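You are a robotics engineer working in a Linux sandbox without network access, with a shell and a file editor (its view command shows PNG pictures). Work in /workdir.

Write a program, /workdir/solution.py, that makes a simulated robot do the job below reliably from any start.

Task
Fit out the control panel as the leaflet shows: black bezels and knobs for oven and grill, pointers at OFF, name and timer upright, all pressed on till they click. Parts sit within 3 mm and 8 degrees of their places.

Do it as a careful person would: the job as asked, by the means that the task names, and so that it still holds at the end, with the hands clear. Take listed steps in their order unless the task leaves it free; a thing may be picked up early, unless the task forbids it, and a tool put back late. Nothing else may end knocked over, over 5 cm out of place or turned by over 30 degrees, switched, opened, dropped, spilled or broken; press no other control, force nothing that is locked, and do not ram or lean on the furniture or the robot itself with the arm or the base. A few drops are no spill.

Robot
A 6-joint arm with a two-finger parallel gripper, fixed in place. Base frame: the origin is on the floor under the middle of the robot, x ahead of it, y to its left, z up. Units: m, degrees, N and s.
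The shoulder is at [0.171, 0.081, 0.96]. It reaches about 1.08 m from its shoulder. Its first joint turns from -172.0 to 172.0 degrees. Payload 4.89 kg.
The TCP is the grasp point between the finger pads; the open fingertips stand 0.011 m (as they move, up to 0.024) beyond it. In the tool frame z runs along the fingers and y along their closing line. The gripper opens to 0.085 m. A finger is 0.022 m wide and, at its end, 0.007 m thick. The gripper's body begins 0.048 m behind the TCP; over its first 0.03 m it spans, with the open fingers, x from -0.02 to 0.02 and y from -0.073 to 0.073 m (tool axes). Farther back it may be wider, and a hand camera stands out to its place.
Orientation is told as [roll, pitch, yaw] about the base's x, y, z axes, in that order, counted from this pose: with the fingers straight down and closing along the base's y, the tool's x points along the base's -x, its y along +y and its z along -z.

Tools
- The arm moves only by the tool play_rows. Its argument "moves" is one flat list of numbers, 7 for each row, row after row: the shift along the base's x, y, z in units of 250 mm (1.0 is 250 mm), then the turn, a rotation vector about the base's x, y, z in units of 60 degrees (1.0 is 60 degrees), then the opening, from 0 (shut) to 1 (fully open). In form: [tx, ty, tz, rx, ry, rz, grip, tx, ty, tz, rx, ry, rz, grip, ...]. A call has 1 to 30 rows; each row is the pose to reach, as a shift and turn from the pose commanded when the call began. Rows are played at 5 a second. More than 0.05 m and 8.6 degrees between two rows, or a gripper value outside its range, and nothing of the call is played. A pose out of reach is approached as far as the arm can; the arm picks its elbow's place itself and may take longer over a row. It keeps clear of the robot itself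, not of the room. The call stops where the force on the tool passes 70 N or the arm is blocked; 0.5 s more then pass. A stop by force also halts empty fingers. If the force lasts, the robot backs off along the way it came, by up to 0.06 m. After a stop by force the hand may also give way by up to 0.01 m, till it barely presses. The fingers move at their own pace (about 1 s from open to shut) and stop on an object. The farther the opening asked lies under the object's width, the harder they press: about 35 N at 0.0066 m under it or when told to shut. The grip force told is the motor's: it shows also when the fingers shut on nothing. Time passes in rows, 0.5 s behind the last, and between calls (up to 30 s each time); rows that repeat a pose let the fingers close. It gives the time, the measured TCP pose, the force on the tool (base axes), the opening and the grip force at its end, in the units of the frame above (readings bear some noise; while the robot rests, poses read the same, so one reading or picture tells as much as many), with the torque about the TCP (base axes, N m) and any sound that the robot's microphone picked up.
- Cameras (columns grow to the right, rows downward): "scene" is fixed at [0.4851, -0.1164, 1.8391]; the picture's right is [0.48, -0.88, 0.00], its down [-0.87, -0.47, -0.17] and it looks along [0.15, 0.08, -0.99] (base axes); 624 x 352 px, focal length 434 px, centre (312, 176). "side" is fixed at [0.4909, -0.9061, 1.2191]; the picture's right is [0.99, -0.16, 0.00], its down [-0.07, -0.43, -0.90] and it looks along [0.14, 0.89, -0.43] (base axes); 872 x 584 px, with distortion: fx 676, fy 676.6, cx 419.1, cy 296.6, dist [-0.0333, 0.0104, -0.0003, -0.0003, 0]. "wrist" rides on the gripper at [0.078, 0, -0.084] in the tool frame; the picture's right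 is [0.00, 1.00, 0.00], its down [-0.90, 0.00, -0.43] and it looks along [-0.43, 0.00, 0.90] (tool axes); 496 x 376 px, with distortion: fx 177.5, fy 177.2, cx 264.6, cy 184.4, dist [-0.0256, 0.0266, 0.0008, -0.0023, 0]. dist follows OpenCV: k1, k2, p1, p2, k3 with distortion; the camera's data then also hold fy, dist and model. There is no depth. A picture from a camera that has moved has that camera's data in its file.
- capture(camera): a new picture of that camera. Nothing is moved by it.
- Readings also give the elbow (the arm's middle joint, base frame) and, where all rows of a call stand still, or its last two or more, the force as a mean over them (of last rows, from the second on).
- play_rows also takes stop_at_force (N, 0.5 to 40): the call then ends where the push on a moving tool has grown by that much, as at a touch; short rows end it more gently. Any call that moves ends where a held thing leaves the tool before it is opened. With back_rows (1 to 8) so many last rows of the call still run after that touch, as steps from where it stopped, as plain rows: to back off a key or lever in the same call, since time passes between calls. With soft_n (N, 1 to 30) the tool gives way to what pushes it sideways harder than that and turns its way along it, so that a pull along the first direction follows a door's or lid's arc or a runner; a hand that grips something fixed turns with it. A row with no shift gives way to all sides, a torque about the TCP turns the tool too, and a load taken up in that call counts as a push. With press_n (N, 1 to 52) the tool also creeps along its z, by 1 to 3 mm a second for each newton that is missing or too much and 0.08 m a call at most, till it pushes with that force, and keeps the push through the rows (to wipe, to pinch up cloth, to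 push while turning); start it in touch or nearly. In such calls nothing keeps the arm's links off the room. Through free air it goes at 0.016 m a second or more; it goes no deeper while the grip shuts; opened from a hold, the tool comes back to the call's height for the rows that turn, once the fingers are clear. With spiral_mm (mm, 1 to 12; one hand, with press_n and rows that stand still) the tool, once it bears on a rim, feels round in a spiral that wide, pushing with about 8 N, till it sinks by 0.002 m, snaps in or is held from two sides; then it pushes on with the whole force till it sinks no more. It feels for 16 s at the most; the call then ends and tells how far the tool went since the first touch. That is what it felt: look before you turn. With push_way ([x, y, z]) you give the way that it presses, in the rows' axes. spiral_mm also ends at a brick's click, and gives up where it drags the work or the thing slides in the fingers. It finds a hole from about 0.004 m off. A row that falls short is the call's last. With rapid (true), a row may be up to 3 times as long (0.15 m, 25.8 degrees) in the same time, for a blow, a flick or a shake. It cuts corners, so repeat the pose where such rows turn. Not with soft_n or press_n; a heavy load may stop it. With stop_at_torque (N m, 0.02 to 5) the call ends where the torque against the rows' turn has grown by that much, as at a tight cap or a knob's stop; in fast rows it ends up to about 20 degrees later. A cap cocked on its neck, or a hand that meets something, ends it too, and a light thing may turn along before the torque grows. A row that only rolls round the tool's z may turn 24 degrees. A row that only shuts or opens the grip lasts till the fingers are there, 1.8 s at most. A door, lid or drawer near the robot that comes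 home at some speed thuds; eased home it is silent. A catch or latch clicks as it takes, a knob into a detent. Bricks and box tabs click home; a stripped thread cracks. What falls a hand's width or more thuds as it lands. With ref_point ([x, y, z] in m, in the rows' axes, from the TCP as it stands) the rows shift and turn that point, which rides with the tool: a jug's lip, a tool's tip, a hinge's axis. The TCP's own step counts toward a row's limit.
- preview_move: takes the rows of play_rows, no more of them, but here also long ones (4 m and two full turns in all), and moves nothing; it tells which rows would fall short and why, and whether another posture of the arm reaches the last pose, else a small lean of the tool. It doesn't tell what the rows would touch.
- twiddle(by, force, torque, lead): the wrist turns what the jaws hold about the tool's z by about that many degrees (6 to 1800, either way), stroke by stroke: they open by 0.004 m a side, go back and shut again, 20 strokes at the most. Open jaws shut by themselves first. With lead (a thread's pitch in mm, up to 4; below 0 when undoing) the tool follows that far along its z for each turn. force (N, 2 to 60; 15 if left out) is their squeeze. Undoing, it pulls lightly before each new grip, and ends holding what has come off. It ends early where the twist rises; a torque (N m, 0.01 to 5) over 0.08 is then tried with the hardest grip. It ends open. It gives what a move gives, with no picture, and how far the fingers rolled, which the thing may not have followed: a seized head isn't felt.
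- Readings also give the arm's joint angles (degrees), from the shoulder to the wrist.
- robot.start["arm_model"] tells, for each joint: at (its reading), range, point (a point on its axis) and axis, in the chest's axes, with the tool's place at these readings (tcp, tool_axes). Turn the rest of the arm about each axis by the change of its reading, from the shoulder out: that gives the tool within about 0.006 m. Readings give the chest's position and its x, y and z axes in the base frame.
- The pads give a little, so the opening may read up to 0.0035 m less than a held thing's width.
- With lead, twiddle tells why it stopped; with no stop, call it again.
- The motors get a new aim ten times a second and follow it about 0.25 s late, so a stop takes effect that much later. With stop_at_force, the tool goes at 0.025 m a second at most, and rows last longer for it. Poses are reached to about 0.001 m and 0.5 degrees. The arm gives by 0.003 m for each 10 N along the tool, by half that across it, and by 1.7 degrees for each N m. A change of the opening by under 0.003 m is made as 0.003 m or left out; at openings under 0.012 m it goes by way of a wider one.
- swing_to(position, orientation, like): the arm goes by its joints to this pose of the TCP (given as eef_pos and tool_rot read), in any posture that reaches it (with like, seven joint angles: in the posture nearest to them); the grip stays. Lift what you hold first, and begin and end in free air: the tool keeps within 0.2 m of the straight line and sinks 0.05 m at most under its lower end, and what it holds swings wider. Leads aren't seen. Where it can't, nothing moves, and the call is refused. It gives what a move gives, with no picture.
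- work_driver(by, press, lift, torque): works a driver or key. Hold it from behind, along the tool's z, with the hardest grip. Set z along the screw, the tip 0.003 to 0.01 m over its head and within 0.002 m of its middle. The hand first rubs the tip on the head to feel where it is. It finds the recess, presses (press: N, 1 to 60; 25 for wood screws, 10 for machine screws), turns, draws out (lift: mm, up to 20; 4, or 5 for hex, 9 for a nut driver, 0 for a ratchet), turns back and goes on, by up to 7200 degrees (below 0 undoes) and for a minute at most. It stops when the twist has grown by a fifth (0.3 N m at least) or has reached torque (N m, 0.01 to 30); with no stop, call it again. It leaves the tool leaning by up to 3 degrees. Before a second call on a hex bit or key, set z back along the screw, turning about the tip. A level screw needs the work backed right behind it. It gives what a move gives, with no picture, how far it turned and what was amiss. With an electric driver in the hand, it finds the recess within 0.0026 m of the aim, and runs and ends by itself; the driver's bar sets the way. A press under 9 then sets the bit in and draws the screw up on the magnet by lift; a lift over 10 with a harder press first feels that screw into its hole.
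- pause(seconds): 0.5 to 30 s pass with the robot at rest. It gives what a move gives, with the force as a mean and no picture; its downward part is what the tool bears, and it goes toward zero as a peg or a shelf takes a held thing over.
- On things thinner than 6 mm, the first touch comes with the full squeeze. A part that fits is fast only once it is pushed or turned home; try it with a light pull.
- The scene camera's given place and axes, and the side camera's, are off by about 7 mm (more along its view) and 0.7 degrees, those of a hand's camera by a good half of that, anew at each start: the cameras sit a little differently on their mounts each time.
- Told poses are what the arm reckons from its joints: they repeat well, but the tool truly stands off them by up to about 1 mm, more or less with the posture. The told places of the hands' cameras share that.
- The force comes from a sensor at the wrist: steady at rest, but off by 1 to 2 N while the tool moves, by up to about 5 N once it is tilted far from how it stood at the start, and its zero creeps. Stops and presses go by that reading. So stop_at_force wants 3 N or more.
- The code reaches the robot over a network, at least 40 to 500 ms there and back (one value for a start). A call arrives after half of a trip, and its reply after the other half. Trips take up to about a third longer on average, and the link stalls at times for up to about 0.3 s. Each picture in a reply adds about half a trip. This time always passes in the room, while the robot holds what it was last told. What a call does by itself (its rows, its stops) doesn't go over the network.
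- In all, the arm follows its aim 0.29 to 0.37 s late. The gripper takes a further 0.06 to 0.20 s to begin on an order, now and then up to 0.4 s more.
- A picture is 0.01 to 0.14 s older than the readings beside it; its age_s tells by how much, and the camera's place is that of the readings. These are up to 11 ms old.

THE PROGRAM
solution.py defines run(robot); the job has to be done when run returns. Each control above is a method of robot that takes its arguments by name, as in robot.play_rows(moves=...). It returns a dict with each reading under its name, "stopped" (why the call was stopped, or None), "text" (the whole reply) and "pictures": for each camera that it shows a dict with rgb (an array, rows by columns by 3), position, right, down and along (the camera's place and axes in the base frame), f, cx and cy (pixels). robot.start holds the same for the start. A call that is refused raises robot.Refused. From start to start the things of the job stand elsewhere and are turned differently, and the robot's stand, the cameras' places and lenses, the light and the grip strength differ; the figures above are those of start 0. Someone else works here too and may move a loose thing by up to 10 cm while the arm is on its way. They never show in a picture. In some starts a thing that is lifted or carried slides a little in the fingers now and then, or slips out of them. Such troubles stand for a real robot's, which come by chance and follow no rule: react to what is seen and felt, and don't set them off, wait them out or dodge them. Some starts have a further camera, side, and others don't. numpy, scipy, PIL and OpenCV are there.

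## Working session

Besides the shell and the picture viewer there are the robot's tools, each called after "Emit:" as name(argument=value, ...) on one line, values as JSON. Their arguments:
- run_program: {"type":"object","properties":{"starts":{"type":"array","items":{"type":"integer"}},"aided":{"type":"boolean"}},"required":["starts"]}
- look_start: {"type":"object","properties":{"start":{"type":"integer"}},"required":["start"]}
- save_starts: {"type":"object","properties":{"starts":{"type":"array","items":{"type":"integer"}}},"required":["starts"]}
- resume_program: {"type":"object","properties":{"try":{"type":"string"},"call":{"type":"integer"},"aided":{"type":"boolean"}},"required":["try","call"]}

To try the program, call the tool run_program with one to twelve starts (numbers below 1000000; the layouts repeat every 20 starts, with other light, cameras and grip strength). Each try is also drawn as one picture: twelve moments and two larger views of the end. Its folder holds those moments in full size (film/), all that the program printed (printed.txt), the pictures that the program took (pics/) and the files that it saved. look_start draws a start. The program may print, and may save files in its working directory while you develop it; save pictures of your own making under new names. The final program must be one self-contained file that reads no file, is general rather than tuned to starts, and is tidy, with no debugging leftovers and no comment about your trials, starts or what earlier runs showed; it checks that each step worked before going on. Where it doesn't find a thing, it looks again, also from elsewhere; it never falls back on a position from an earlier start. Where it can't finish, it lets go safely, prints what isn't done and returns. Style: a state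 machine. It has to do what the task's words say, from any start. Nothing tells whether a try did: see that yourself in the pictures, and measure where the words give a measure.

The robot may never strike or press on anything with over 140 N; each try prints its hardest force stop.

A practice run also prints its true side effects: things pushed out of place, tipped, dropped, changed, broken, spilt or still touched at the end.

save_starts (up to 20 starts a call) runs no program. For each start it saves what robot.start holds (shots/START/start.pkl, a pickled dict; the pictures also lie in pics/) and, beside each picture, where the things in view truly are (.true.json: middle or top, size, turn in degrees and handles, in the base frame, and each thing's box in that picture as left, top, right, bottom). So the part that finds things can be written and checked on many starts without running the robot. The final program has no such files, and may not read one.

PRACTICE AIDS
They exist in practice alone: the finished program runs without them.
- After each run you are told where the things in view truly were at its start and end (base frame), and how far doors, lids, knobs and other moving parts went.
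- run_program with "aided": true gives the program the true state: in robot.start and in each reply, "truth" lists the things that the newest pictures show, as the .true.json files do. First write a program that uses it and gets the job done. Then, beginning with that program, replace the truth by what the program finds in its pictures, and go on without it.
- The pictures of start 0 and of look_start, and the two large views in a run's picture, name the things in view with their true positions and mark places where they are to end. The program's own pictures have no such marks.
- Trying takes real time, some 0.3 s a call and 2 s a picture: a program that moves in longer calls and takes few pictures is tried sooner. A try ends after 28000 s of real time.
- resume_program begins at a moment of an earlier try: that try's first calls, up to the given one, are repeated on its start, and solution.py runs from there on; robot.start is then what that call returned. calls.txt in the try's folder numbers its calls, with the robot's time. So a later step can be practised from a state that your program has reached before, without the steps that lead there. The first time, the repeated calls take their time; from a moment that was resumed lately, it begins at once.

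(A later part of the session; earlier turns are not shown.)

```bash
cd /workdir; cat src/45_* src/50_* src/55_*
```

```text
# ---------------------------------------------------------------- fixtures

TRAY_SIZE, FELT_SIZE = (0.416, 0.156), (0.410, 0.150)
RACK_ROW, RACK_HEIGHT = 39 * MM, 12 * MM


def tray_shape(rack_x, rack_length, rack_width, holes):
    return Shape(Solid(block(*np.divide(TRAY_SIZE, MM), -12, -0.2), WOOD),
                 Solid(block(*np.divide(FELT_SIZE, MM), -0.2, 0), FELT),
                 Solid(block(rack_length, rack_width, 0, RACK_HEIGHT / MM, rack_x, RACK_ROW / MM), WOOD),
                 *[Solid(lathed((r, 11), (r, 12.1), x=x, y=RACK_ROW / MM, sides=8), BLACK) for x, r in holes])


TABLE = Shape(Solid(block(800, 1600, -20, 0, x=400), WOOD))
LEFT_TRAY = tray_shape(84, 208, 24, [(0, 6.5), (84, 5.5), (168, 5.5)])
RIGHT_TRAY = tray_shape(168, 74, 17, [(138, 4), (198, 4)])
PANEL = Shape(Solid(block(*np.divide(PANEL_SIZE, MM), -8, 0), ENAMEL), Solid(block(586, 128, -38, -8), WOOD),
              *[Solid(lathed((r, 0), (r, top), x=x, y=SPINDLE_ROW / MM, sides=12))
                for x in SPINDLES / MM for r, top in ((10.5, 8), (4.2, 22))],
              *[Solid(lathed((r, -1), (r, top), x=x, y=y, sides=12), colour) for x, y, r, top, colour in (
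                  (190, 50, 13, 0.1, ORANGE), (260, 50, 13, 0.1, RED), (190, 50, 7, 0.2, BLACK), (260, 50, 7, 0.2, BLACK),
                  (105, -37, 6.5, 0.1, WHITE), (-150, 50, 4, 0.1, BLACK), (-90, 50, 4, 0.1, BLACK))],
              Solid(block(60, 34, -1, 0.1, 105, 27)),
              *[Solid(block(2 * a + 2, 2 * b + 2, -1, 0.1, x, y)) for x, y, a, b in np.vstack([PRINT, LONG_PRINT]) / MM])
# The room behind the panel in which the leaflet leans.
LEAFLET = Shape(Solid(np.array([(x, y, z) for x in (-330, 330) for y, z in ((76, -38), (216, 262), (400, -38))]) * MM))


def render(things, eye, rays):
    """Distance along each ray of a grid to the nearest of some (shape, pose), and the material met."""
    distance, material = np.full(rays.shape[:2], 99, np.float32), np.full(rays.shape[:2], KNOWN, np.uint8)
    basis = np.linalg.inv(np.column_stack([rays[0, 1] - rays[0, 0], rays[1, 0] - rays[0, 0], rays[0, 0]]))
    for shape, pose in things:
        for solid in shape.solids:
            corners = (apply(pose, solid.points) - eye) @ basis.T
            pixels = corners[:, :2] / np.maximum(corners[:, 2:], 1e-3)
            low, high = np.clip([pixels.min(0), pixels.max(0) + 2], 0, distance.shape[::-1]).astype(int)
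            if corners[:, 2].max() > 0 and (low < high).all():
                window = np.s_[low[1]:high[1], low[0]:high[0]]
                reach, met = shape.cast(apply(inverse(pose), eye), rays[window] @ pose[:3, :3], [solid])
                nearer = reach < distance[window]
                distance[window][nearer] = reach[nearer]
                material[window][nearer] = KNOWN if shape.loose else met[nearer]
    return distance, material


def greenness(r, g, b):
    return np.minimum(g - r + 0.03, g - b - 0.01) / 0.03


def felt_colour(views, trays):
    """The colour in which the felt shows, which tells the brightness and cast of the hand's camera."""
    samples = [view.sample(plane_grid(pose, 0.2, 0.07, 0.005)) for view in views for _, pose in trays]
    colours = np.vstack([colours[seen] for colours, seen in samples]).astype(np.float32)
    return np.median(colours[greenness(*colours.T / (colours.sum(1) + 1)) > 0.5], axis=0)


def find_trays(views, panel):
    """The two trays as (shape, pose), or as many of them as show."""
    trays = []
    for shape, side in ((LEFT_TRAY, -1), (RIGHT_TRAY, 1)):
        grid = plane_grid(flat_pose(*apply(panel, (side * 0.25, -0.22, 0))[:2], TRAY_TOP, 0), 0.24, 0.36, 4 * MM)
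        yaws = yaw_of(panel) + np.arange(-30, 31, 1.5)
        pose, score = find_rectangle(colour_evidence(views, grid, greenness), grid, FELT_SIZE, yaws, 0.025)
        if score > 0.35:
            grid = plane_grid(pose_of(pose[:3, 3]), 0.2, 0.24, MM)
            yaws = yaw_of(pose) + np.arange(-1.5, 1.6, 0.25)
            pose, _ = find_rectangle(colour_evidence(views, grid, greenness), grid, FELT_SIZE, yaws, 7 * MM)
            trays.append((shape, pose))
    return trays


# ---------------------------------------------------------------- fitting a shape to several pictures

def best_views(views, centre, fixtures, count=6):
    """The views that see a spot past the fixtures, from near by and from different sides."""
    patch = plane_grid(pose_of(centre + 5 * MM * UP), 0.015, 0.015, 0.0075)
    rays = np.array([view.camera[:3, 3] for view in views])[:, None] - patch.reshape(-1, 3)
    clear = np.array([view.sample(patch)[1].ravel() for view in views])
    for shape, pose in fixtures:
        for solid in shape.solids[:2]:
            clear &= np.isinf(shape.cast(apply(inverse(pose), patch.reshape(-1, 3)), rays @ pose[:3, :3], [solid])[0])
    directions, chosen = unit(rays.mean(1)), []
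    quality = clear.mean(1) ** 2 * np.maximum(directions[:, 2] - 0.3, 0) / (rays.mean(1) ** 2).sum(1)
    floor = 0.12 * quality.max()
    while len(chosen) < count and quality.max() > floor:
        best = quality.argmax()
        chosen.append(views[best])
        quality *= np.minimum(np.linalg.norm(directions - directions[best], axis=1) / 0.4, 1)
    return chosen


class Closeup:
    """Square pinhole pictures of one spot, cut from several views, and what known things hide in them."""

    def __init__(self, views, centre, radius, things, felt, scale=0.8 * MM):
        self.scale, self.felt = scale, felt
        self.eyes = np.array([view.camera[:3, 3] for view in views])
        self.axes = np.array([frame_along(centre - eye).T for eye in self.eyes])
        layers, matrices = [], []
        for view, eye, facing in zip(views, self.eyes, np.swapaxes(self.axes, 1, 2)):
            grid = plane_grid(pose_of(centre, facing), radius, radius, scale)
            self.size, distance = len(grid), np.linalg.norm(centre - eye)
            lens = np.array([[distance / scale, 0, self.size // 2], [0, distance / scale, self.size // 2], [0, 0, 1]])
            matrices.append(lens @ inverse(pose_of(eye, facing))[:3])
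            colours, seen = view.sample(grid)
            depth, material = render(things, eye, grid - eye)
            seen[[0, -1]] = seen[:, [0, -1]] = False
            layers.append((colours.astype(np.float32), depth * distance * seen, material))
        self.matrices = np.array(matrices)
        self.colours, self.depth, self.ground = (np.concatenate(layer) for layer in zip(*layers))
        self.shades, self.first_rows = np.sqrt(self.colours), np.arange(len(views)) * self.size

    def locate(self, matrices, points):
        """Pixels in the stacked pictures of points given per view, their flat indices, and which are in sight."""
        image = points @ np.swapaxes(matrices[..., :3], -1, -2) + matrices[..., None, :, 3]
        pixels = np.clip(image[..., :2] / image[..., 2:], 0, self.size - 1)
        pixels[..., 1] += self.first_rows[:, None]
        index = (pixels[..., 1] + 0.5).astype(np.int32) * self.size + (pixels[..., 0] + 0.5).astype(np.int32)
        return pixels, index, image[..., 2] < self.depth.take(index) + 3 * MM

    @cached_property
    def evidence(self):
        return cv2.GaussianBlur(part_evidence(self.colours, self.ground, self.felt), (0, 0), 0.7)

    @cached_property
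    def grain(self):
        """Direction (as a doubled angle) and clearness of the edges that no known thing accounts for."""
        dx, dy = (cv2.Sobel(self.shades, -1, *order, scale=1 / 8) for order in ((1, 0), (0, 1)))
        grain = np.stack([(dy * dy - dx * dx).sum(-1), -2 * (dx * dy).sum(-1)], -1)
        grain /= (dx * dx + dy * dy).sum(-1, keepdims=True) + 0.25
        known = cv2.morphologyEx(self.ground, cv2.MORPH_GRADIENT, np.ones((3, 3), np.uint8)) > 0
        grain[known] *= 0.3
        return cv2.GaussianBlur(grain, (0, 0), 0.8)

    def match(self, kind, poses, stride=1):
        """For each pose: how well the colours and the edges agree (-1 to 1), and their sum in square metres."""
        aspect = kind.seen_from(poses, self.eyes)
        matrices = self.matrices @ poses[:, None]
        edges, tangents, faces, materials = (kind.aspects[i][aspect, stride // 2::stride] for i in (0, 1, 3, 4))
        lengths, areas = kind.aspects[2][aspect], kind.aspects[5][aspect]
        _, index, faces_seen = self.locate(matrices, faces)
        colour = (self.evidence.take(index * WOOD + materials.astype(np.int32)) * faces_seen).mean(-1)
        _, index, edges_seen = self.locate(matrices, edges)
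        x, y = np.moveaxis(tangents @ np.swapaxes(self.axes[:, :2] @ poses[:, None, :3, :3], -1, -2), -1, 0)
        grain = self.grain.reshape(-1, 2)[index]
        edge = ((grain[..., 0] * (x * x - y * y) + grain[..., 1] * 2 * x * y) / (x * x + y * y + 0.02) * edges_seen).mean(-1)
        return (colour.sum(-1) / np.maximum(faces_seen.mean(-1).sum(-1), 0.2),
                edge.sum(-1) / np.maximum(edges_seen.mean(-1).sum(-1), 0.2),
                (colour * areas + 2.5 * MM * (edge - 0.1 * edges_seen.mean(-1)) * lengths).mean(-1))

    def scan(self, kind, places):
        """For each way of lying, the pose at the place where its colours fit best, and how well they do."""
        centre = places.mean(0)
        poses = shifted(kind.lying, centre)
        aspect = kind.seen_from(poses, self.eyes)
        faces, materials, areas = kind.aspects[3][aspect, ::2], kind.aspects[4][aspect, ::2], kind.aspects[5][aspect]
        index = self.locate(self.matrices @ poses[:, None], faces)[1] * WOOD + materials.astype(np.int32)
        moves = self.locate(self.matrices, np.vstack([centre, places]))[1] * WOOD
        scores = np.array([(self.evidence.take(index + move[:, None], mode="clip").mean(-1) * areas).mean(-1)
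                           for move in (moves[:, 1:] - moves[:, :1]).T])
        return shifted(kind.lying, places[scores.argmax(0)]), scores.max(0)

    def climb(self, kind, poses, rounds=5):
        """Improve each of some rough poses by a random search."""
        random = np.random.default_rng(0)
        for spread in 0.72 ** np.arange(rounds):
            steps = random.normal(size=(len(poses), 56, 6)) * spread * np.repeat([3.5 * MM, 0.25], 3)
            steps[:, 0] = 0
            trials = np.concatenate([nudged(pose, kind.middle, some) for pose, some in zip(poses, steps)])
            best = np.argsort(-self.match(kind, trials, 3)[2].reshape(len(poses), -1))[:, :5]
            poses = [nudged(pose, kind.middle, np.average(some[picks], 0, (5, 3, 2, 1, 1)))
                     for pose, some, picks in zip(poses, steps, best)]
        return poses

    def find_edges(self, shape, pose, reach):
        """For each edge sample: pixels from it to the likeliest edge in the picture, a weight, and the
        pixels it moves per shift and turn of the shape."""
        aspect = shape.seen_from(pose, self.eyes)
        points, tangents, lengths = (column[aspect] for column in shape.aspects[:3])
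        points, tangents = points @ pose[:3, :3].T + pose[:3, 3], tangents @ pose[:3, :3].T
        pixels, _, in_sight = self.locate(self.matrices, points)
        moved = np.stack([self.locate(self.matrices, points + 1e-4 * axis)[0] - pixels for axis in np.eye(3)], -1) / 1e-4
        along = unit((moved @ tangents[..., None])[..., 0])
        normal = np.stack([along[..., 1], -along[..., 0]], -1)
        per_shift = (normal[..., None, :] @ moved)[..., 0, :]
        steps = np.arange(-2 * reach - 2, 2 * reach + 2.1, 0.5)
        across = (pixels[..., None, :] + steps[:, None] * normal[..., None, :]).reshape(-1, len(steps), 2)
        profile = cv2.remap(self.shades, across.astype(np.float32), None, cv2.INTER_LINEAR)
        slope = np.linalg.norm(profile[:, 2:] - profile[:, :-2], axis=-1)
        before, peak, after = slope[:, :-2], slope[:, 1:-1], slope[:, 2:]
        offsets = steps[2:-2] + 0.25 * (after - before) / np.maximum(2 * peak - before - after, 1e-6)
        merit = (peak >= before) * (peak > after) * peak / (peak + 0.6) * np.exp(-0.5 * (offsets / reach) ** 2)
        best = merit.argmax(1)[:, None]
        offsets, peak, merit = (np.take_along_axis(a, best, 1).reshape(in_sight.shape) for a in (offsets, peak, merit))
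        weights = merit * peak / (peak + 0.6) * in_sight * lengths[:, None] / (self.scale * shape.EDGE_SAMPLES)
        arms = points - apply(pose, shape.middle)
        return offsets.ravel(), weights.ravel(), np.concatenate([per_shift, np.cross(arms, per_shift)], -1).reshape(-1, 6)

    def align(self, shape, pose, reaches=(3, 2, 2, 1.5, 1.5, 1, 1, 1), freedom=np.eye(6)):
        """Move a shape till its edges lie on those in the pictures, along the rows of `freedom` (shift, turn)."""
        damping = np.diag([1.0] * 3 + [shape.radius ** 2] * 3) * 0.3 / self.scale ** 2
        for reach in reaches:
            offsets, weights, rates = self.find_edges(shape, pose, reach)
            rates = rates @ freedom.T
            step = np.zeros(len(freedom))
            for spread in (2 * reach, reach, reach / 2):
                robust = rates.T * (weights / (1 + ((offsets - rates @ step) / spread) ** 2))
                step = np.linalg.solve(robust @ rates + freedom @ damping @ freedom.T, robust @ offsets)
            pose = nudged(pose, shape.middle, step @ freedom)
        return pose


def nudged(pose, pivot, steps):
    """A pose shifted and turned about its point `pivot` by one or many six-vectors in the base frame."""
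    rotation = Rotation.from_rotvec(steps[..., 3:]).as_matrix() @ pose[:3, :3]
    return pose_of(apply(pose, pivot) + steps[..., :3] - rotation @ pivot, rotation)


# ---------------------------------------------------------------- finding the parts

@dataclass(eq=False)
class Part:
    """A part as it was found: how well its colours and edges agree with the pictures, and what else is known."""

    kind: Kind
    pose: np.ndarray
    colour: float = 0.0
    edges: float = 0.0
    score: float = 0.0
    level: bool = False     # it lies in one of its rests
    legible: bool = True    # its lettering, if it has any, was read
    first_view: int = 0     # it has been in this place since that picture
    failures: int = 0

    @property
    def middle(self):
        return apply(self.pose, self.kind.middle)

    @property
    def convincing(self):
        clear = self.colour > 0.15 and self.edges > 0.15 + 4 * self.kind.radius and self.colour + self.edges > 0.55
        return clear and self.score > 0.25 * self.kind.radius ** 2


def shapes_of(parts):
    return [(part.kind, part.pose) for part in parts]


def fitted(closeup, kind, poses, **options):
    """The best of the parts that these poses settle into."""
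    poses = np.array([closeup.align(kind, pose, **options) for pose in poses])
    return max((Part(kind, *values) for values in zip(poses, *closeup.match(kind, poses))), key=lambda part: part.score)


def ground_heights(things, grid):
    """Heights of the things under the points of a level grid."""
    eye = grid.mean((0, 1)) + 100 * UP
    return np.maximum(eye[2] - 100 * render(things, eye, grid - eye)[0], TABLE_TOP)


def ground_under(things, point):
    """Height of the first surface met on the way down from just over a point."""
    start = point + 0.012 * UP
    return start[2] - min(shape.cast(apply(inverse(pose), start), -pose[2:3, :3])[0][0] for shape, pose in things)


def differ(kind, a, b):
    """About how far the points of a part lie apart between two poses, leaving aside turns that don't show."""
    points = kind.corners if kind.twins else kind.middle + np.outer((-1, 1), UP) * kind.radius
    return min(np.linalg.norm(apply(a @ twin, points) - apply(b, points), axis=1).max()
               for twin in kind.twins or [np.eye(4)])


def spun_level(pose):
    """A round part's pose turned about its own axis so that its x is level and its y points upward."""
    x = np.cross(UP, pose[:3, 2])
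    x = unit(x) if np.linalg.norm(x) > 1e-6 else pose[:3, 0]
    return pose_of(pose[:3, 3], np.column_stack([x, np.cross(pose[:3, 2], x), pose[:3, 2]]))


def settled(closeup, part, fixtures):
    """The part in one of its rests on the ground under it, if the pictures bear that out."""
    kind, ground = part.kind, ground_under(fixtures, part.middle)
    rotation = (part.pose if kind.twins else spun_level(part.pose))[:3, :3]
    poses = []
    for up in unit(np.array(sorted({*kind.rests, FACE_UP, FACE_DOWN}), float)):
        tilt = angle_between(rotation @ up, UP)
        if tilt < 45:
            poses += kind.resting(turn(np.cross(rotation @ up, UP), tilt) @ rotation)
    poses = [shifted(pose, (*part.middle[:2], ground)) for pose in poses]
    poses = [pose for pose in poses if abs(apply(pose, kind.middle)[2] - part.middle[2]) < 4 * MM]
    level = fitted(closeup, kind, poses, freedom=np.eye(6)[[0, 1, 5]]) if poses else None
    if level and level.score > 0.88 * part.score and level.edges > 0.88 * part.edges:
        return replace(level, level=True, legible=part.legible)
    return part


@cache
def face_pattern(kind, step):
    """The lettering of a part as a picture whose rows run along its y."""
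    half = (kind.corners.max(0)[:2] - 3.5 * MM) / step
    pattern = np.zeros(2 * np.round(half[::-1]).astype(int) + 1, np.float32)
    for text, left, right, bottom, top, shade in kind.lettering:
        drawn = cv2.putText(np.zeros((120, 900), np.uint8), text, (10, 90), cv2.FONT_HERSHEY_SIMPLEX, 2.5, 255, 8)
        x, y, width, height = cv2.boundingRect(drawn)
        (x0, y0), (x1, y1) = np.round(np.array([(left, bottom), (right, top)]) * MM / step + half + 0.5).astype(int)
        letters = cv2.resize(drawn[y:y + height, x:x + width][::-1], (x1 - x0, y1 - y0), interpolation=cv2.INTER_AREA)
        pattern[y0:y1, x0:x1] = shade * np.float32(letters)
    return cv2.GaussianBlur(pattern, (0, 0), 0.7 * MM / step)


def lettering_match(views, kind, pose, step=0.4 * MM):
    """How well the face of a part in this pose shows its lettering, or None where no view sees that face."""
    pattern = face_pattern(kind, step)
    face = pose @ pose_of((0, 0, kind.corners[:, 2].max()))
    grid = plane_grid(face, *(np.array(pattern.shape[::-1]) // 2 + 4) * step, step)
    matches, weights = [], []
    for view in views:
        ray = view.camera[:3, 3] - face[:3, 3]
        colours, seen = view.sample(grid)
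        if seen.mean() > 0.95 and unit(ray) @ face[:3, 2] > 0.25:
            matches.append(cv2.matchTemplate(np.float32(colours[..., :2]).sum(-1), pattern, cv2.TM_CCOEFF_NORMED).max())
            weights.append(unit(ray) @ face[:3, 2] / (ray @ ray))
    return np.average(matches, weights=weights) if matches else None


def read_lettering(views, part):
    """The part turned the way its lettering shows; a face that can't be seen counts for more than a blank one."""
    kind = part.kind
    poses = [part.pose @ twin for twin in kind.twins]
    matches = [lettering_match(views, kind, pose) for pose in poses]
    second, best = np.argsort([0.27 if match is None else match for match in matches])[-2:]
    legible = (matches[best] or 0) > max(0.4, (matches[second] or 0) + 0.08)
    return replace(part, pose=poses[best], legible=legible)


def identify(views, spot, kinds, fixtures, others, felt, guess=None):
    """The part that best accounts for what shows at a spot, or None."""
    views = best_views(views, spot, fixtures)
    if len(views) < 3:
        return None
    closeup = Closeup(views, spot, 0.085, fixtures + shapes_of(others), felt)
    rough = []
    for kind in kinds:
        step, reach = max(3 * MM, kind.radius / 6), kind.radius * 0.8 + 6 * MM
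        grid = plane_grid(pose_of(spot), reach, reach, step)
        near = np.linalg.norm(grid - spot, axis=-1) < reach + MM
        heights = ground_heights(fixtures, grid)
        usual, lowest = cv2.blur(heights, (3, 3)), cv2.erode(heights, np.ones((5, 5), np.uint8))
        places = [np.column_stack([grid[some][:, :2], level[some]])
                  for level, some in ((usual, near), (lowest, near & (lowest < usual - 0.008)))]
        poses, scores = closeup.scan(kind, np.vstack(places))
        seeds = []
        for pose in poses[np.argsort(-closeup.match(kind, poses)[2])]:
            if len(seeds) < 8 and all(differ(kind, pose, seed) > 0.6 * kind.radius for seed in seeds):
                seeds.append(pose)
        rough.append((scores.max(), kind, seeds))
    enough = 0.45 * max(score for score, _, _ in rough)
    parts = [fitted(closeup, kind, closeup.climb(kind, seeds)) for score, kind, seeds in rough if score > max(enough, 0)]
    if guess:
        parts.append(fitted(closeup, guess.kind, [guess.pose]))
    part = max((part for part in parts if part.convincing), key=lambda part: part.score, default=None)
    if part and part.kind.lettering:
        part = read_lettering(views, part)
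        part = replace(fitted(closeup, part.kind, [part.pose]), legible=part.legible)
    return part and settled(closeup, part, fixtures)


def unexplained(views, grid, things, felt):
    """Evidence for each material of the parts at the points of a grid, from the views that look down on them."""
    total, count = np.zeros(grid.shape[:2] + (WOOD,), np.float32), np.full(grid.shape[:2] + (1,), 1e-6, np.float32)
    for view in views:
        rays = grid - view.camera[:3, 3]
        colours, seen = view.sample(grid)
        weights = np.maximum(-unit(rays)[..., 2] - 0.6, 0) ** 3 * seen
        some = weights > 0
        if some.any():
            ground = render(things, view.camera[:3, 3], rays)[1]
            total[some] += part_evidence(np.float32(colours[some]), ground[some], felt).clip(0) * weights[some, None]
            count[..., 0] += weights
    return total / count


def find_parts(views, grid, kinds, fixtures, others, felt):
    """The parts of these kinds that show over a grid on the table, beside the fixtures and the other parts."""
    step = np.linalg.norm(grid[0, 1] - grid[0, 0])
    known = fixtures + shapes_of(others)
    evidence = np.max([unexplained(views, grid + rise * UP, known, felt) for rise in (0.012, 0.028)], 0)
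    evidence = cv2.GaussianBlur(evidence, (0, 0), 2.5 * MM / step) - cv2.GaussianBlur(evidence, (0, 0), 20 * MM / step)
    evidence[..., [RED, ORANGE]] *= 1.5
    parts, misses = [], 0
    while evidence.max() > 0.15 and misses < 25:
        cell = np.unravel_index(evidence.argmax(), evidence.shape)[:2]
        spot, here = grid[cell].copy(), evidence[cell].copy()
        evidence[np.linalg.norm((grid - spot)[..., :2], axis=-1) < 10 * MM] = 0
        spot[2] = ground_heights(fixtures, plane_grid(pose_of(spot), 8 * MM, 8 * MM, 8 * MM)).min() + 0.012
        candidates = [kind for kind in kinds if max(here[solid.material] for solid in kind.solids) > 0.4 * here.max()]
        part = identify(views, spot, candidates, fixtures, others + parts, felt) if candidates else None
        if part and not part.level:
            part = identify(views, part.middle, kinds, fixtures, others + parts, felt, guess=part)
        if part is None:
            misses += 1
            continue
        parts.append(part)
        covered = np.uint8(ground_heights(shapes_of([part]), grid) > TABLE_TOP)
        evidence[cv2.dilate(covered, np.ones((2 * round(6 * MM / step) + 1,) * 2, np.uint8)) > 0] = 0
    return parts
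```

```bash
cd /workdir; cat src/60_*; cut -c1-160 src/47_* | head -40
```

```text
# ---------------------------------------------------------------- room for the hand

# Behind the fingers, in the tool frame: the camera, the plug opposite it and the gripper's body.
HAND_BACK = [np.array([(x, y, z) for x, z in ((87, -80), (99, -103), (74, -113), (62, -92)) for y in (-16, 16)]) * MM,
             block(22, 30, -115, -80, x=-41), lathed((38, -80), (45, -170), sides=8)]
WRIST_BALL = 0.065 * np.array([(0, 0, -1), (0.8, 0, -0.6), (-0.8, 0, -0.6), (0, 0.8, -0.6), (0, -0.8, -0.6)])
STEEPEST_LEAN = 60


def along_edges(solids, spacing):
    """Points along the edges of convex pieces."""
    points = np.vstack([np.linspace(start, end, math.ceil(np.linalg.norm(end - start) / spacing) + 1)
                        for solid in solids for start, end, *_ in Solid(solid).edges])
    return np.unique(points.round(5), axis=0)


@cache
def hand_probes(opening, width):
    """Points on the hand: the pads' corners shut to `width`; the fingers, open and shut; everything behind them."""
    solids, pads = hand_solids(opening), along_edges(hand_solids(width)[:2], 4 * MM)
    tips, fingers = pads[pads[:, 2] > pads[:, 2].max() - MM], along_edges(solids[:4], 4 * MM)
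    corners = tips[(np.abs(tips[:, 0]) > PAD_HALF_WIDTH - MM) & (np.abs(tips[:, 1]) < width / 2 + MM)]
    return corners, np.vstack([tips, fingers[fingers[:, 2] > -0.012]]), along_edges(solids[4:] + HAND_BACK, 0.025)


class Terrain:
    """The heights of everything on the table, grown sideways by each of MARGINS."""

    MARGINS = (1, 2, 4, 7)

    def __init__(self, panel, things):
        self.grid = plane_grid(panel @ pose_of((0, -0.08, 0)), 0.66, 0.34, MM).astype(np.float32)
        self.to_cells = np.diag([1 / MM, 1 / MM, 1, 1]) @ inverse(flat_pose(*self.grid[0, 0, :2], 0, yaw_of(panel)))
        self.heights = ground_heights([thing for thing in things if thing[0] is not TABLE], self.grid)
        self.levels = [cv2.dilate(self.heights, cv2.getStructuringElement(cv2.MORPH_ELLIPSE, (2 * r + 1,) * 2)).ravel()
                       for r in self.MARGINS]

    def room(self, poses, points, levels):
        """For each level and pose: by how much the lowest of these points, riding with the pose, clears it."""
        rows, columns = self.heights.shape
        found = [np.zeros((len(levels), 0))]
        for first in range(0, len(poses), 2000):
            matrices = np.float32(self.to_cells @ poses[first:first + 2000])
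            x, y, z = np.moveaxis(matrices[:, :3, :3] @ np.float32(points.T) + matrices[:, :3, 3:], 1, 0)
            cells = np.clip(y + 0.5, 0, rows - 1).astype(np.int32) * columns + np.clip(x + 0.5, 0, columns - 1).astype(np.int32)
            found.append([(z - self.levels[level].take(cells)).min(1) for level in levels])
        return np.hstack(found)

    def free_spots(self, near, radius, count):
        """Middles of open, level patches on the trays or the table, well away from its front edge."""
        local = (self.grid - self.grid.mean((0, 1))) @ self.to_cells[:3, :3].T * MM
        on_felt = np.abs(self.heights - TRAY_TOP) < 0.5 * MM
        on_table = (self.heights < TABLE_TOP + 0.5 * MM) & (np.abs(local[..., 0]) < 0.53) & (np.abs(local[..., 1] + 0.04) < 0.15)
        room = sum(cv2.distanceTransform(np.uint8(mask), cv2.DIST_L2, 5) for mask in (on_felt, on_table)) * MM
        far = np.linalg.norm((self.grid - SHOULDER)[..., :2], axis=-1) - 0.75
        merit = np.minimum(room, radius + 0.03) + 0.015 * on_felt - 0.04 * np.linalg.norm(self.grid - near, axis=-1)
        merit = np.where(room > radius + 4 * MM, merit - 0.2 * np.maximum(far, 0), -np.inf)
        spots = []
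        while len(spots) < count and merit.max() > -np.inf:
            cell = np.unravel_index(merit.argmax(), merit.shape)
            spots.append(np.array([*self.grid[cell][:2], self.heights[cell]], float))
            merit[np.linalg.norm(self.grid - self.grid[cell], axis=-1) < 0.1] = -np.inf
        return spots


def backing(tools):
    """The steepest direction in which the open hand leaves what is between its pads."""
    closing = tools[..., :3, 1]
    return unit(UP - closing * closing[..., 2:])


def hand_costs(terrain, tools, width, openings):
    """What it costs to have the hand at each pose round a thing this wide (inf if it can't be there),
    for each of some openings."""
    costs = np.full((len(openings), len(tools)), np.inf)
    live = np.flatnonzero(-tools[:, 2, 2] > math.cos(math.radians(STEEPEST_LEAN)))
    live = live[terrain.room(tools[live], hand_probes(width, width)[0], [0])[0] > 0.5 * MM]
    live = live[reachable(tools[live], 20) & reachable(shifted(tools[live], 0.05 * UP), 14)]
    live = live[terrain.room(pose_of(posture(tools[live])[2].reshape(-1, 3)), WRIST_BALL, [3]).reshape(-1, 3).min(1) > 0.01]
    for costs_here, opening in zip(costs, openings):
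        _, fingers, back = hand_probes(opening, width)
        room = terrain.room(tools[live], fingers, range(4))
        some, room = live[room[0] > 0.5 * MM], room[:, room[0] > 0.5 * MM]
        here = tools[some]
        behind = terrain.room(here, back, [3])[0]
        slanted = np.abs(here[:, 2, 1]) > 0.1
        on_the_way = terrain.room(shifted(here[slanted], 0.02 * backing(here[slanted])), fingers, [1])[0]
        behind[slanted] = np.where(on_the_way > MM, behind[slanted], 0)
        cost = (0.5 * MM > room[1:]).T @ (0.9, 0.4, 0.1) + 0.2 * (room[0] < 1.2 * MM) + 0.5 * (behind < 0.012)
        cost += (np.arccos(np.minimum(-here[:, 2, 2], 1)) / 0.9) ** 2 + 3 * here[:, 2, 1] ** 2
        cost += 0.04 * np.abs(posture(here)[0][:, 3])
        costs_here[some] = np.where(behind > 4 * MM, cost, np.inf)
    return costs


# ---------------------------------------------------------------- grasps and plans

GOOD_ENOUGH, REGRASP_COST = 4.5, 1.0


@cache
def grasps_for(kind, pinch):
    """Tool poses in the part's frame that take it by a pinch, and how poor a hold each of them gives."""
    low, high, width = np.array(pinch.low) * MM, np.array(pinch.high) * MM, pinch.width * MM
    counts = np.minimum(np.round((high - low) / (0.5 * MM)), 24).astype(int) + 1
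    patch = np.stack(np.meshgrid(*map(np.linspace, low, high, counts)), -1).reshape(-1, 3)
    centre, reach = (low + high) / 2, max(10.5 * MM, np.linalg.norm(high - low) / 4)
    x, z = (a.reshape(-1, 1) for a in np.meshgrid(np.linspace(-reach, reach, 7), np.arange(-7, 15, 1.25) * MM))
    poses, costs = [], []
    for side in (1, -1):
        for angle in np.arange(0, 360, 15 if pinch.rough else 7.5):
            rotation = turn(pinch.axis, angle) @ frame_along(side * pinch.axis)[:, [1, 2, 0]]
            touch, skin = (patch - centre) @ rotation, (kind.edge_points[0] - centre) @ rotation
            bite = np.minimum(PAD_HALF_WIDTH - np.abs(touch[:, 0] - x), z - touch[:, 2])
            held = bite > 0.7 * MM
            count = np.maximum(held.sum(1, keepdims=True), 1)
            middle = held @ touch / count
            spread = np.sqrt(12 * np.maximum(held @ touch ** 2 / count - middle ** 2, 0).sum(1))
            lever = np.linalg.norm((middle - (kind.middle - centre) @ rotation)[:, ::2], axis=1)
            wider = np.abs(skin[:, 1]) > width / 2 + (0.02 if pinch.rough else 1.2 * MM)
            in_the_way = np.where(wider, (np.abs(skin[:, 0] - x) < 0.012) & (skin[:, 2] < z + MM),
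                                  (np.abs(skin[:, 0] - x) < 0.022) & (skin[:, 2] < z - 0.036))
            good = (spread > 2.5 * MM) & (bite.max(1) > 2.5 * MM) & ~in_the_way.any(1)
            offsets = np.column_stack([x, 0 * x, z - fingertip(width)])[good]
            poses.append(pose_of(centre + offsets @ rotation.T, rotation))
            costs.append(3 * MM / spread[good] + 4 * MM / bite.max(1)[good] + 40 * lever[good] + pinch.handicap)
    return np.concatenate(poses), np.concatenate(costs)


def variants(kind, pose):
    """The poses in which a part is as good as in this one."""
    if kind.twins:
        return np.array([pose @ twin for twin in kind.twins if twin[2, 2] > 0 and (twin[0, 0] > 0 or not kind.lettering)])
    return spun_level(pose) @ np.array([flat_pose(0, 0, 0, spin) for spin in range(0, 360, 15)])


@dataclass
class Stop:
    """Where the part is at one end of a move, and how wide the fingers open there."""

    pose: np.ndarray
    opening: float
    seated: bool = False


class Station:
    """A place where a part may be taken or left, and for each of its kind's grasps the cheapest way to be there."""

    SLACKS, SLACK_COSTS = np.array([12, 8, 5]) * MM, np.array([0, 0.15, 0.5])

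    def __init__(self, terrain, kind, poses, extra_costs=0.0, seated=False):
        self.poses, self.seated = poses, seated
        costs, choices, openings = [], [], []
        for pinch in kind.pinches:
            grasps, width = grasps_for(kind, pinch)[0], pinch.width * MM
            options = np.minimum(width + self.SLACKS, FULL_OPENING)
            steep = -poses[:, 2, :3] @ grasps[:, :3, 2].T > math.cos(math.radians(STEEPEST_LEAN))
            which, grasp = np.nonzero(steep & (not (seated and pinch.rough)))
            cost = np.full((len(options), len(poses), len(grasps)), np.inf, np.float32)
            cost[:, which, grasp] = hand_costs(terrain, poses[which] @ grasps[grasp], width, options)
            cost = (cost + self.SLACK_COSTS[:, None, None] + np.reshape(extra_costs, (-1, 1))).reshape(-1, len(grasps))
            option, choice = np.divmod(cost.argmin(0), len(poses))
            costs.append(cost.min(0)), choices.append(choice), openings.append(options[option])
        self.costs, self.choices, self.openings = map(np.concatenate, (costs, choices, openings))

    def stop(self, grasp):
        return Stop(self.poses[self.choices[grasp]], self.openings[grasp], self.seated)


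@dataclass
class Plan:
    """One move of a part: to its seat, or to a rest from which it gets there."""

    pinch: Pinch
    grasp: np.ndarray
    start: Stop
    goal: Stop
    cost: float

    @property
    def tool(self):
        return self.start.pose @ self.grasp


def rest_stations(terrain, kind, near):
    stations = []
    for spot in terrain.free_spots(near, kind.radius, 2):
        for up in unit(np.array(kind.rests[:None if kind.twins or kind is BUTTON else 1], float)):
            poses = shifted(np.array([kind.resting(turn(UP, yaw) @ frame_along(up).T)[0] for yaw in range(0, 360, 30)]), spot)
            spins = not kind.twins and abs(up[2]) == 1
            stations += [Station(terrain, kind, group) for group in ([poses] if spins else poses[:, None])]
    return stations


def plan_move(terrain, part, seat, direct=True):
    """The first move of the cheapest way to get a part to its seat, or None."""
    kind = part.kind
    pinches = [pinch for pinch in kind.pinches for _ in grasps_for(kind, pinch)[1]]
    grasps, holds = (np.concatenate(column) for column in zip(*(grasps_for(kind, pinch) for pinch in kind.pinches)))
    start = Station(terrain, kind, variants(kind, part.pose))
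    seats, rises = variants(kind, seat), np.array([0, 2, 4, 5.5]) * MM
    stations = [Station(terrain, kind, np.concatenate([shifted(seats, rise * UP) for rise in rises]),
                        np.repeat(rises / MM * 0.15, len(seats)), seated=True)]
    totals = [stations[0].costs + holds]
    if not direct or (start.costs + totals[0]).min() > GOOD_ENOUGH:
        stations += rest_stations(terrain, kind, part.middle)
        for _ in range(2):
            onward = np.min(totals, 0)
            totals[1:] = [rest.costs + holds + REGRASP_COST + (rest.costs + onward).min() for rest in stations[1:]]
    totals = np.array(totals) + start.costs
    totals[0] += 0 if direct else np.inf
    goal, grasp = np.unravel_index(totals.argmin(), totals.shape)
    if np.isinf(totals[goal, grasp]):
        return None
    return Plan(pinches[grasp], grasps[grasp], start.stop(grasp), stations[goal].stop(grasp), totals[goal, grasp])


def plan_press(terrain, kind, seat):
    """The tool pose in which the fingertips lie on a part in its seat, and their opening; or None."""
    top, options = apply(seat, kind.corners[:, 2].max() * UP), []
    for yaw in range(0, 360, 90):
        opening, upright = kind.press_openings[yaw % 180 == 0] * MM, seat[:3, :3] @ turn(UP, yaw) @ TOOL_DOWN
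        for lean in range(-45, 50, 5):
            rotation = upright @ turn(Y, lean)
            tip = (-PAD_HALF_WIDTH * np.sign(round(rotation[2, 0], 3)), 0, fingertip(opening))
            tool = pose_of(top - rotation @ tip, rotation)
            options.append((hand_costs(terrain, shifted(tool, 2 * MM * UP)[None], opening, [opening])[0, 0], tool, opening))
    cost, tool, opening = min(options, key=lambda option: option[0])
    return (tool, opening) if cost < np.inf else None


# ---------------------------------------------------------------- colours

# Each material as Gaussians (share, mean, spread) over the tones() of its colours.
SWATCHES = [
    (BRASS, 0.03, (0.45, -0.79, -0.72), (0.154, 0.213, 0.21)),
    (BRASS, 0.14, (0.39, -0.40, -0.54), (0.175, 0.171, 0.19)),
    (BRASS, 0.20, (0.49, -0.24, -0.29), (0.116, 0.181, 0.21)),
    (BRASS, 0.25, (0.42, -0.12, -0.01), (0.054, 0.077, 0.21)),
    (BRASS, 0.26, (0.33, -0.09, 0.43), (0.054, 0.066, 0.21)),
    (BRASS, 0.12, (0.16, 0.06, 0.72), (0.058, 0.145, 0.18)),
    (BLACK, 0.09, (0.16, 0.01, -1.42), (0.179, 0.103, 0.31)),
    (BLACK, 0.26, (0.29, 0.19, -0.96), (0.111, 0.092, 0.50)),
    (BLACK, 0.40, (0.21, 0.31, -0.58), (0.045, 0.047, 0.38)),
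    (BLACK, 0.25, (0.41, -0.06, -0.55), (0.072, 0.179, 0.33)),
    (WHITE, 0.09, (0.32, 0.22, -0.09), (0.076, 0.058, 0.22)),
    (WHITE, 0.91, (0.18, 0.27, 0.64), (0.042, 0.040, 0.18)),
    (RED, 0.35, (1.70, 1.43, -1.17), (0.116, 0.149, 0.24)),
    (RED, 0.39, (1.40, 1.06, -1.05), (0.156, 0.259, 0.33)),
    (RED, 0.26, (0.93, 0.91, -0.35), (0.177, 0.240, 0.33)),
    (ORANGE, 0.10, (0.79, -0.83, -0.46), (0.056, 0.252, 0.19)),
    (ORANGE, 0.47, (0.70, -0.77, -0.02), (0.050, 0.426, 0.22)),
    (ORANGE, 0.43, (0.59, -0.19, 0.22), (0.070, 0.260, 0.15)),
    (WOOD, 0.02, (0.67, -0.30, -0.94), (0.062, 0.156, 0.20)),
    (WOOD, 0.03, (0.51, -0.02, -0.61), (0.069, 0.113, 0.22)),
    (WOOD, 0.34, (0.45, 0.16, -0.02), (0.040, 0.054, 0.21)),
    (WOOD, 0.61, (0.42, 0.10, 0.25), (0.042, 0.055, 0.15)),
    (FELT, 0.07, (0.04, 0.02, -0.43), (0.045, 0.047, 0.25)),
    (FELT, 0.93, (0.00, 0.00, -0.03), (0.031, 0.035, 0.16)),
    (ENAMEL, 0.10, (0.15, 0.25, -0.65), (0.061, 0.041, 0.20)),
    (ENAMEL, 0.55, (0.03, 0.27, -0.17), (0.045, 0.036, 0.17)),
    (ENAMEL, 0.35, (0.09, 0.30, 0.03), (0.050, 0.036, 0.27)),
]
GLARE = (0.13, 0.15, 0.8)
TONE_LOW, TONE_STEP, TONE_CELLS = np.array([-0.4, -2.0, -2.4]), np.array([0.025, 0.03, 0.1]), (88, 128, 38)


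def tones(colours, felt):
    """Redness, pallor and lightness of colours, relative to the colour of the trays' felt."""
```

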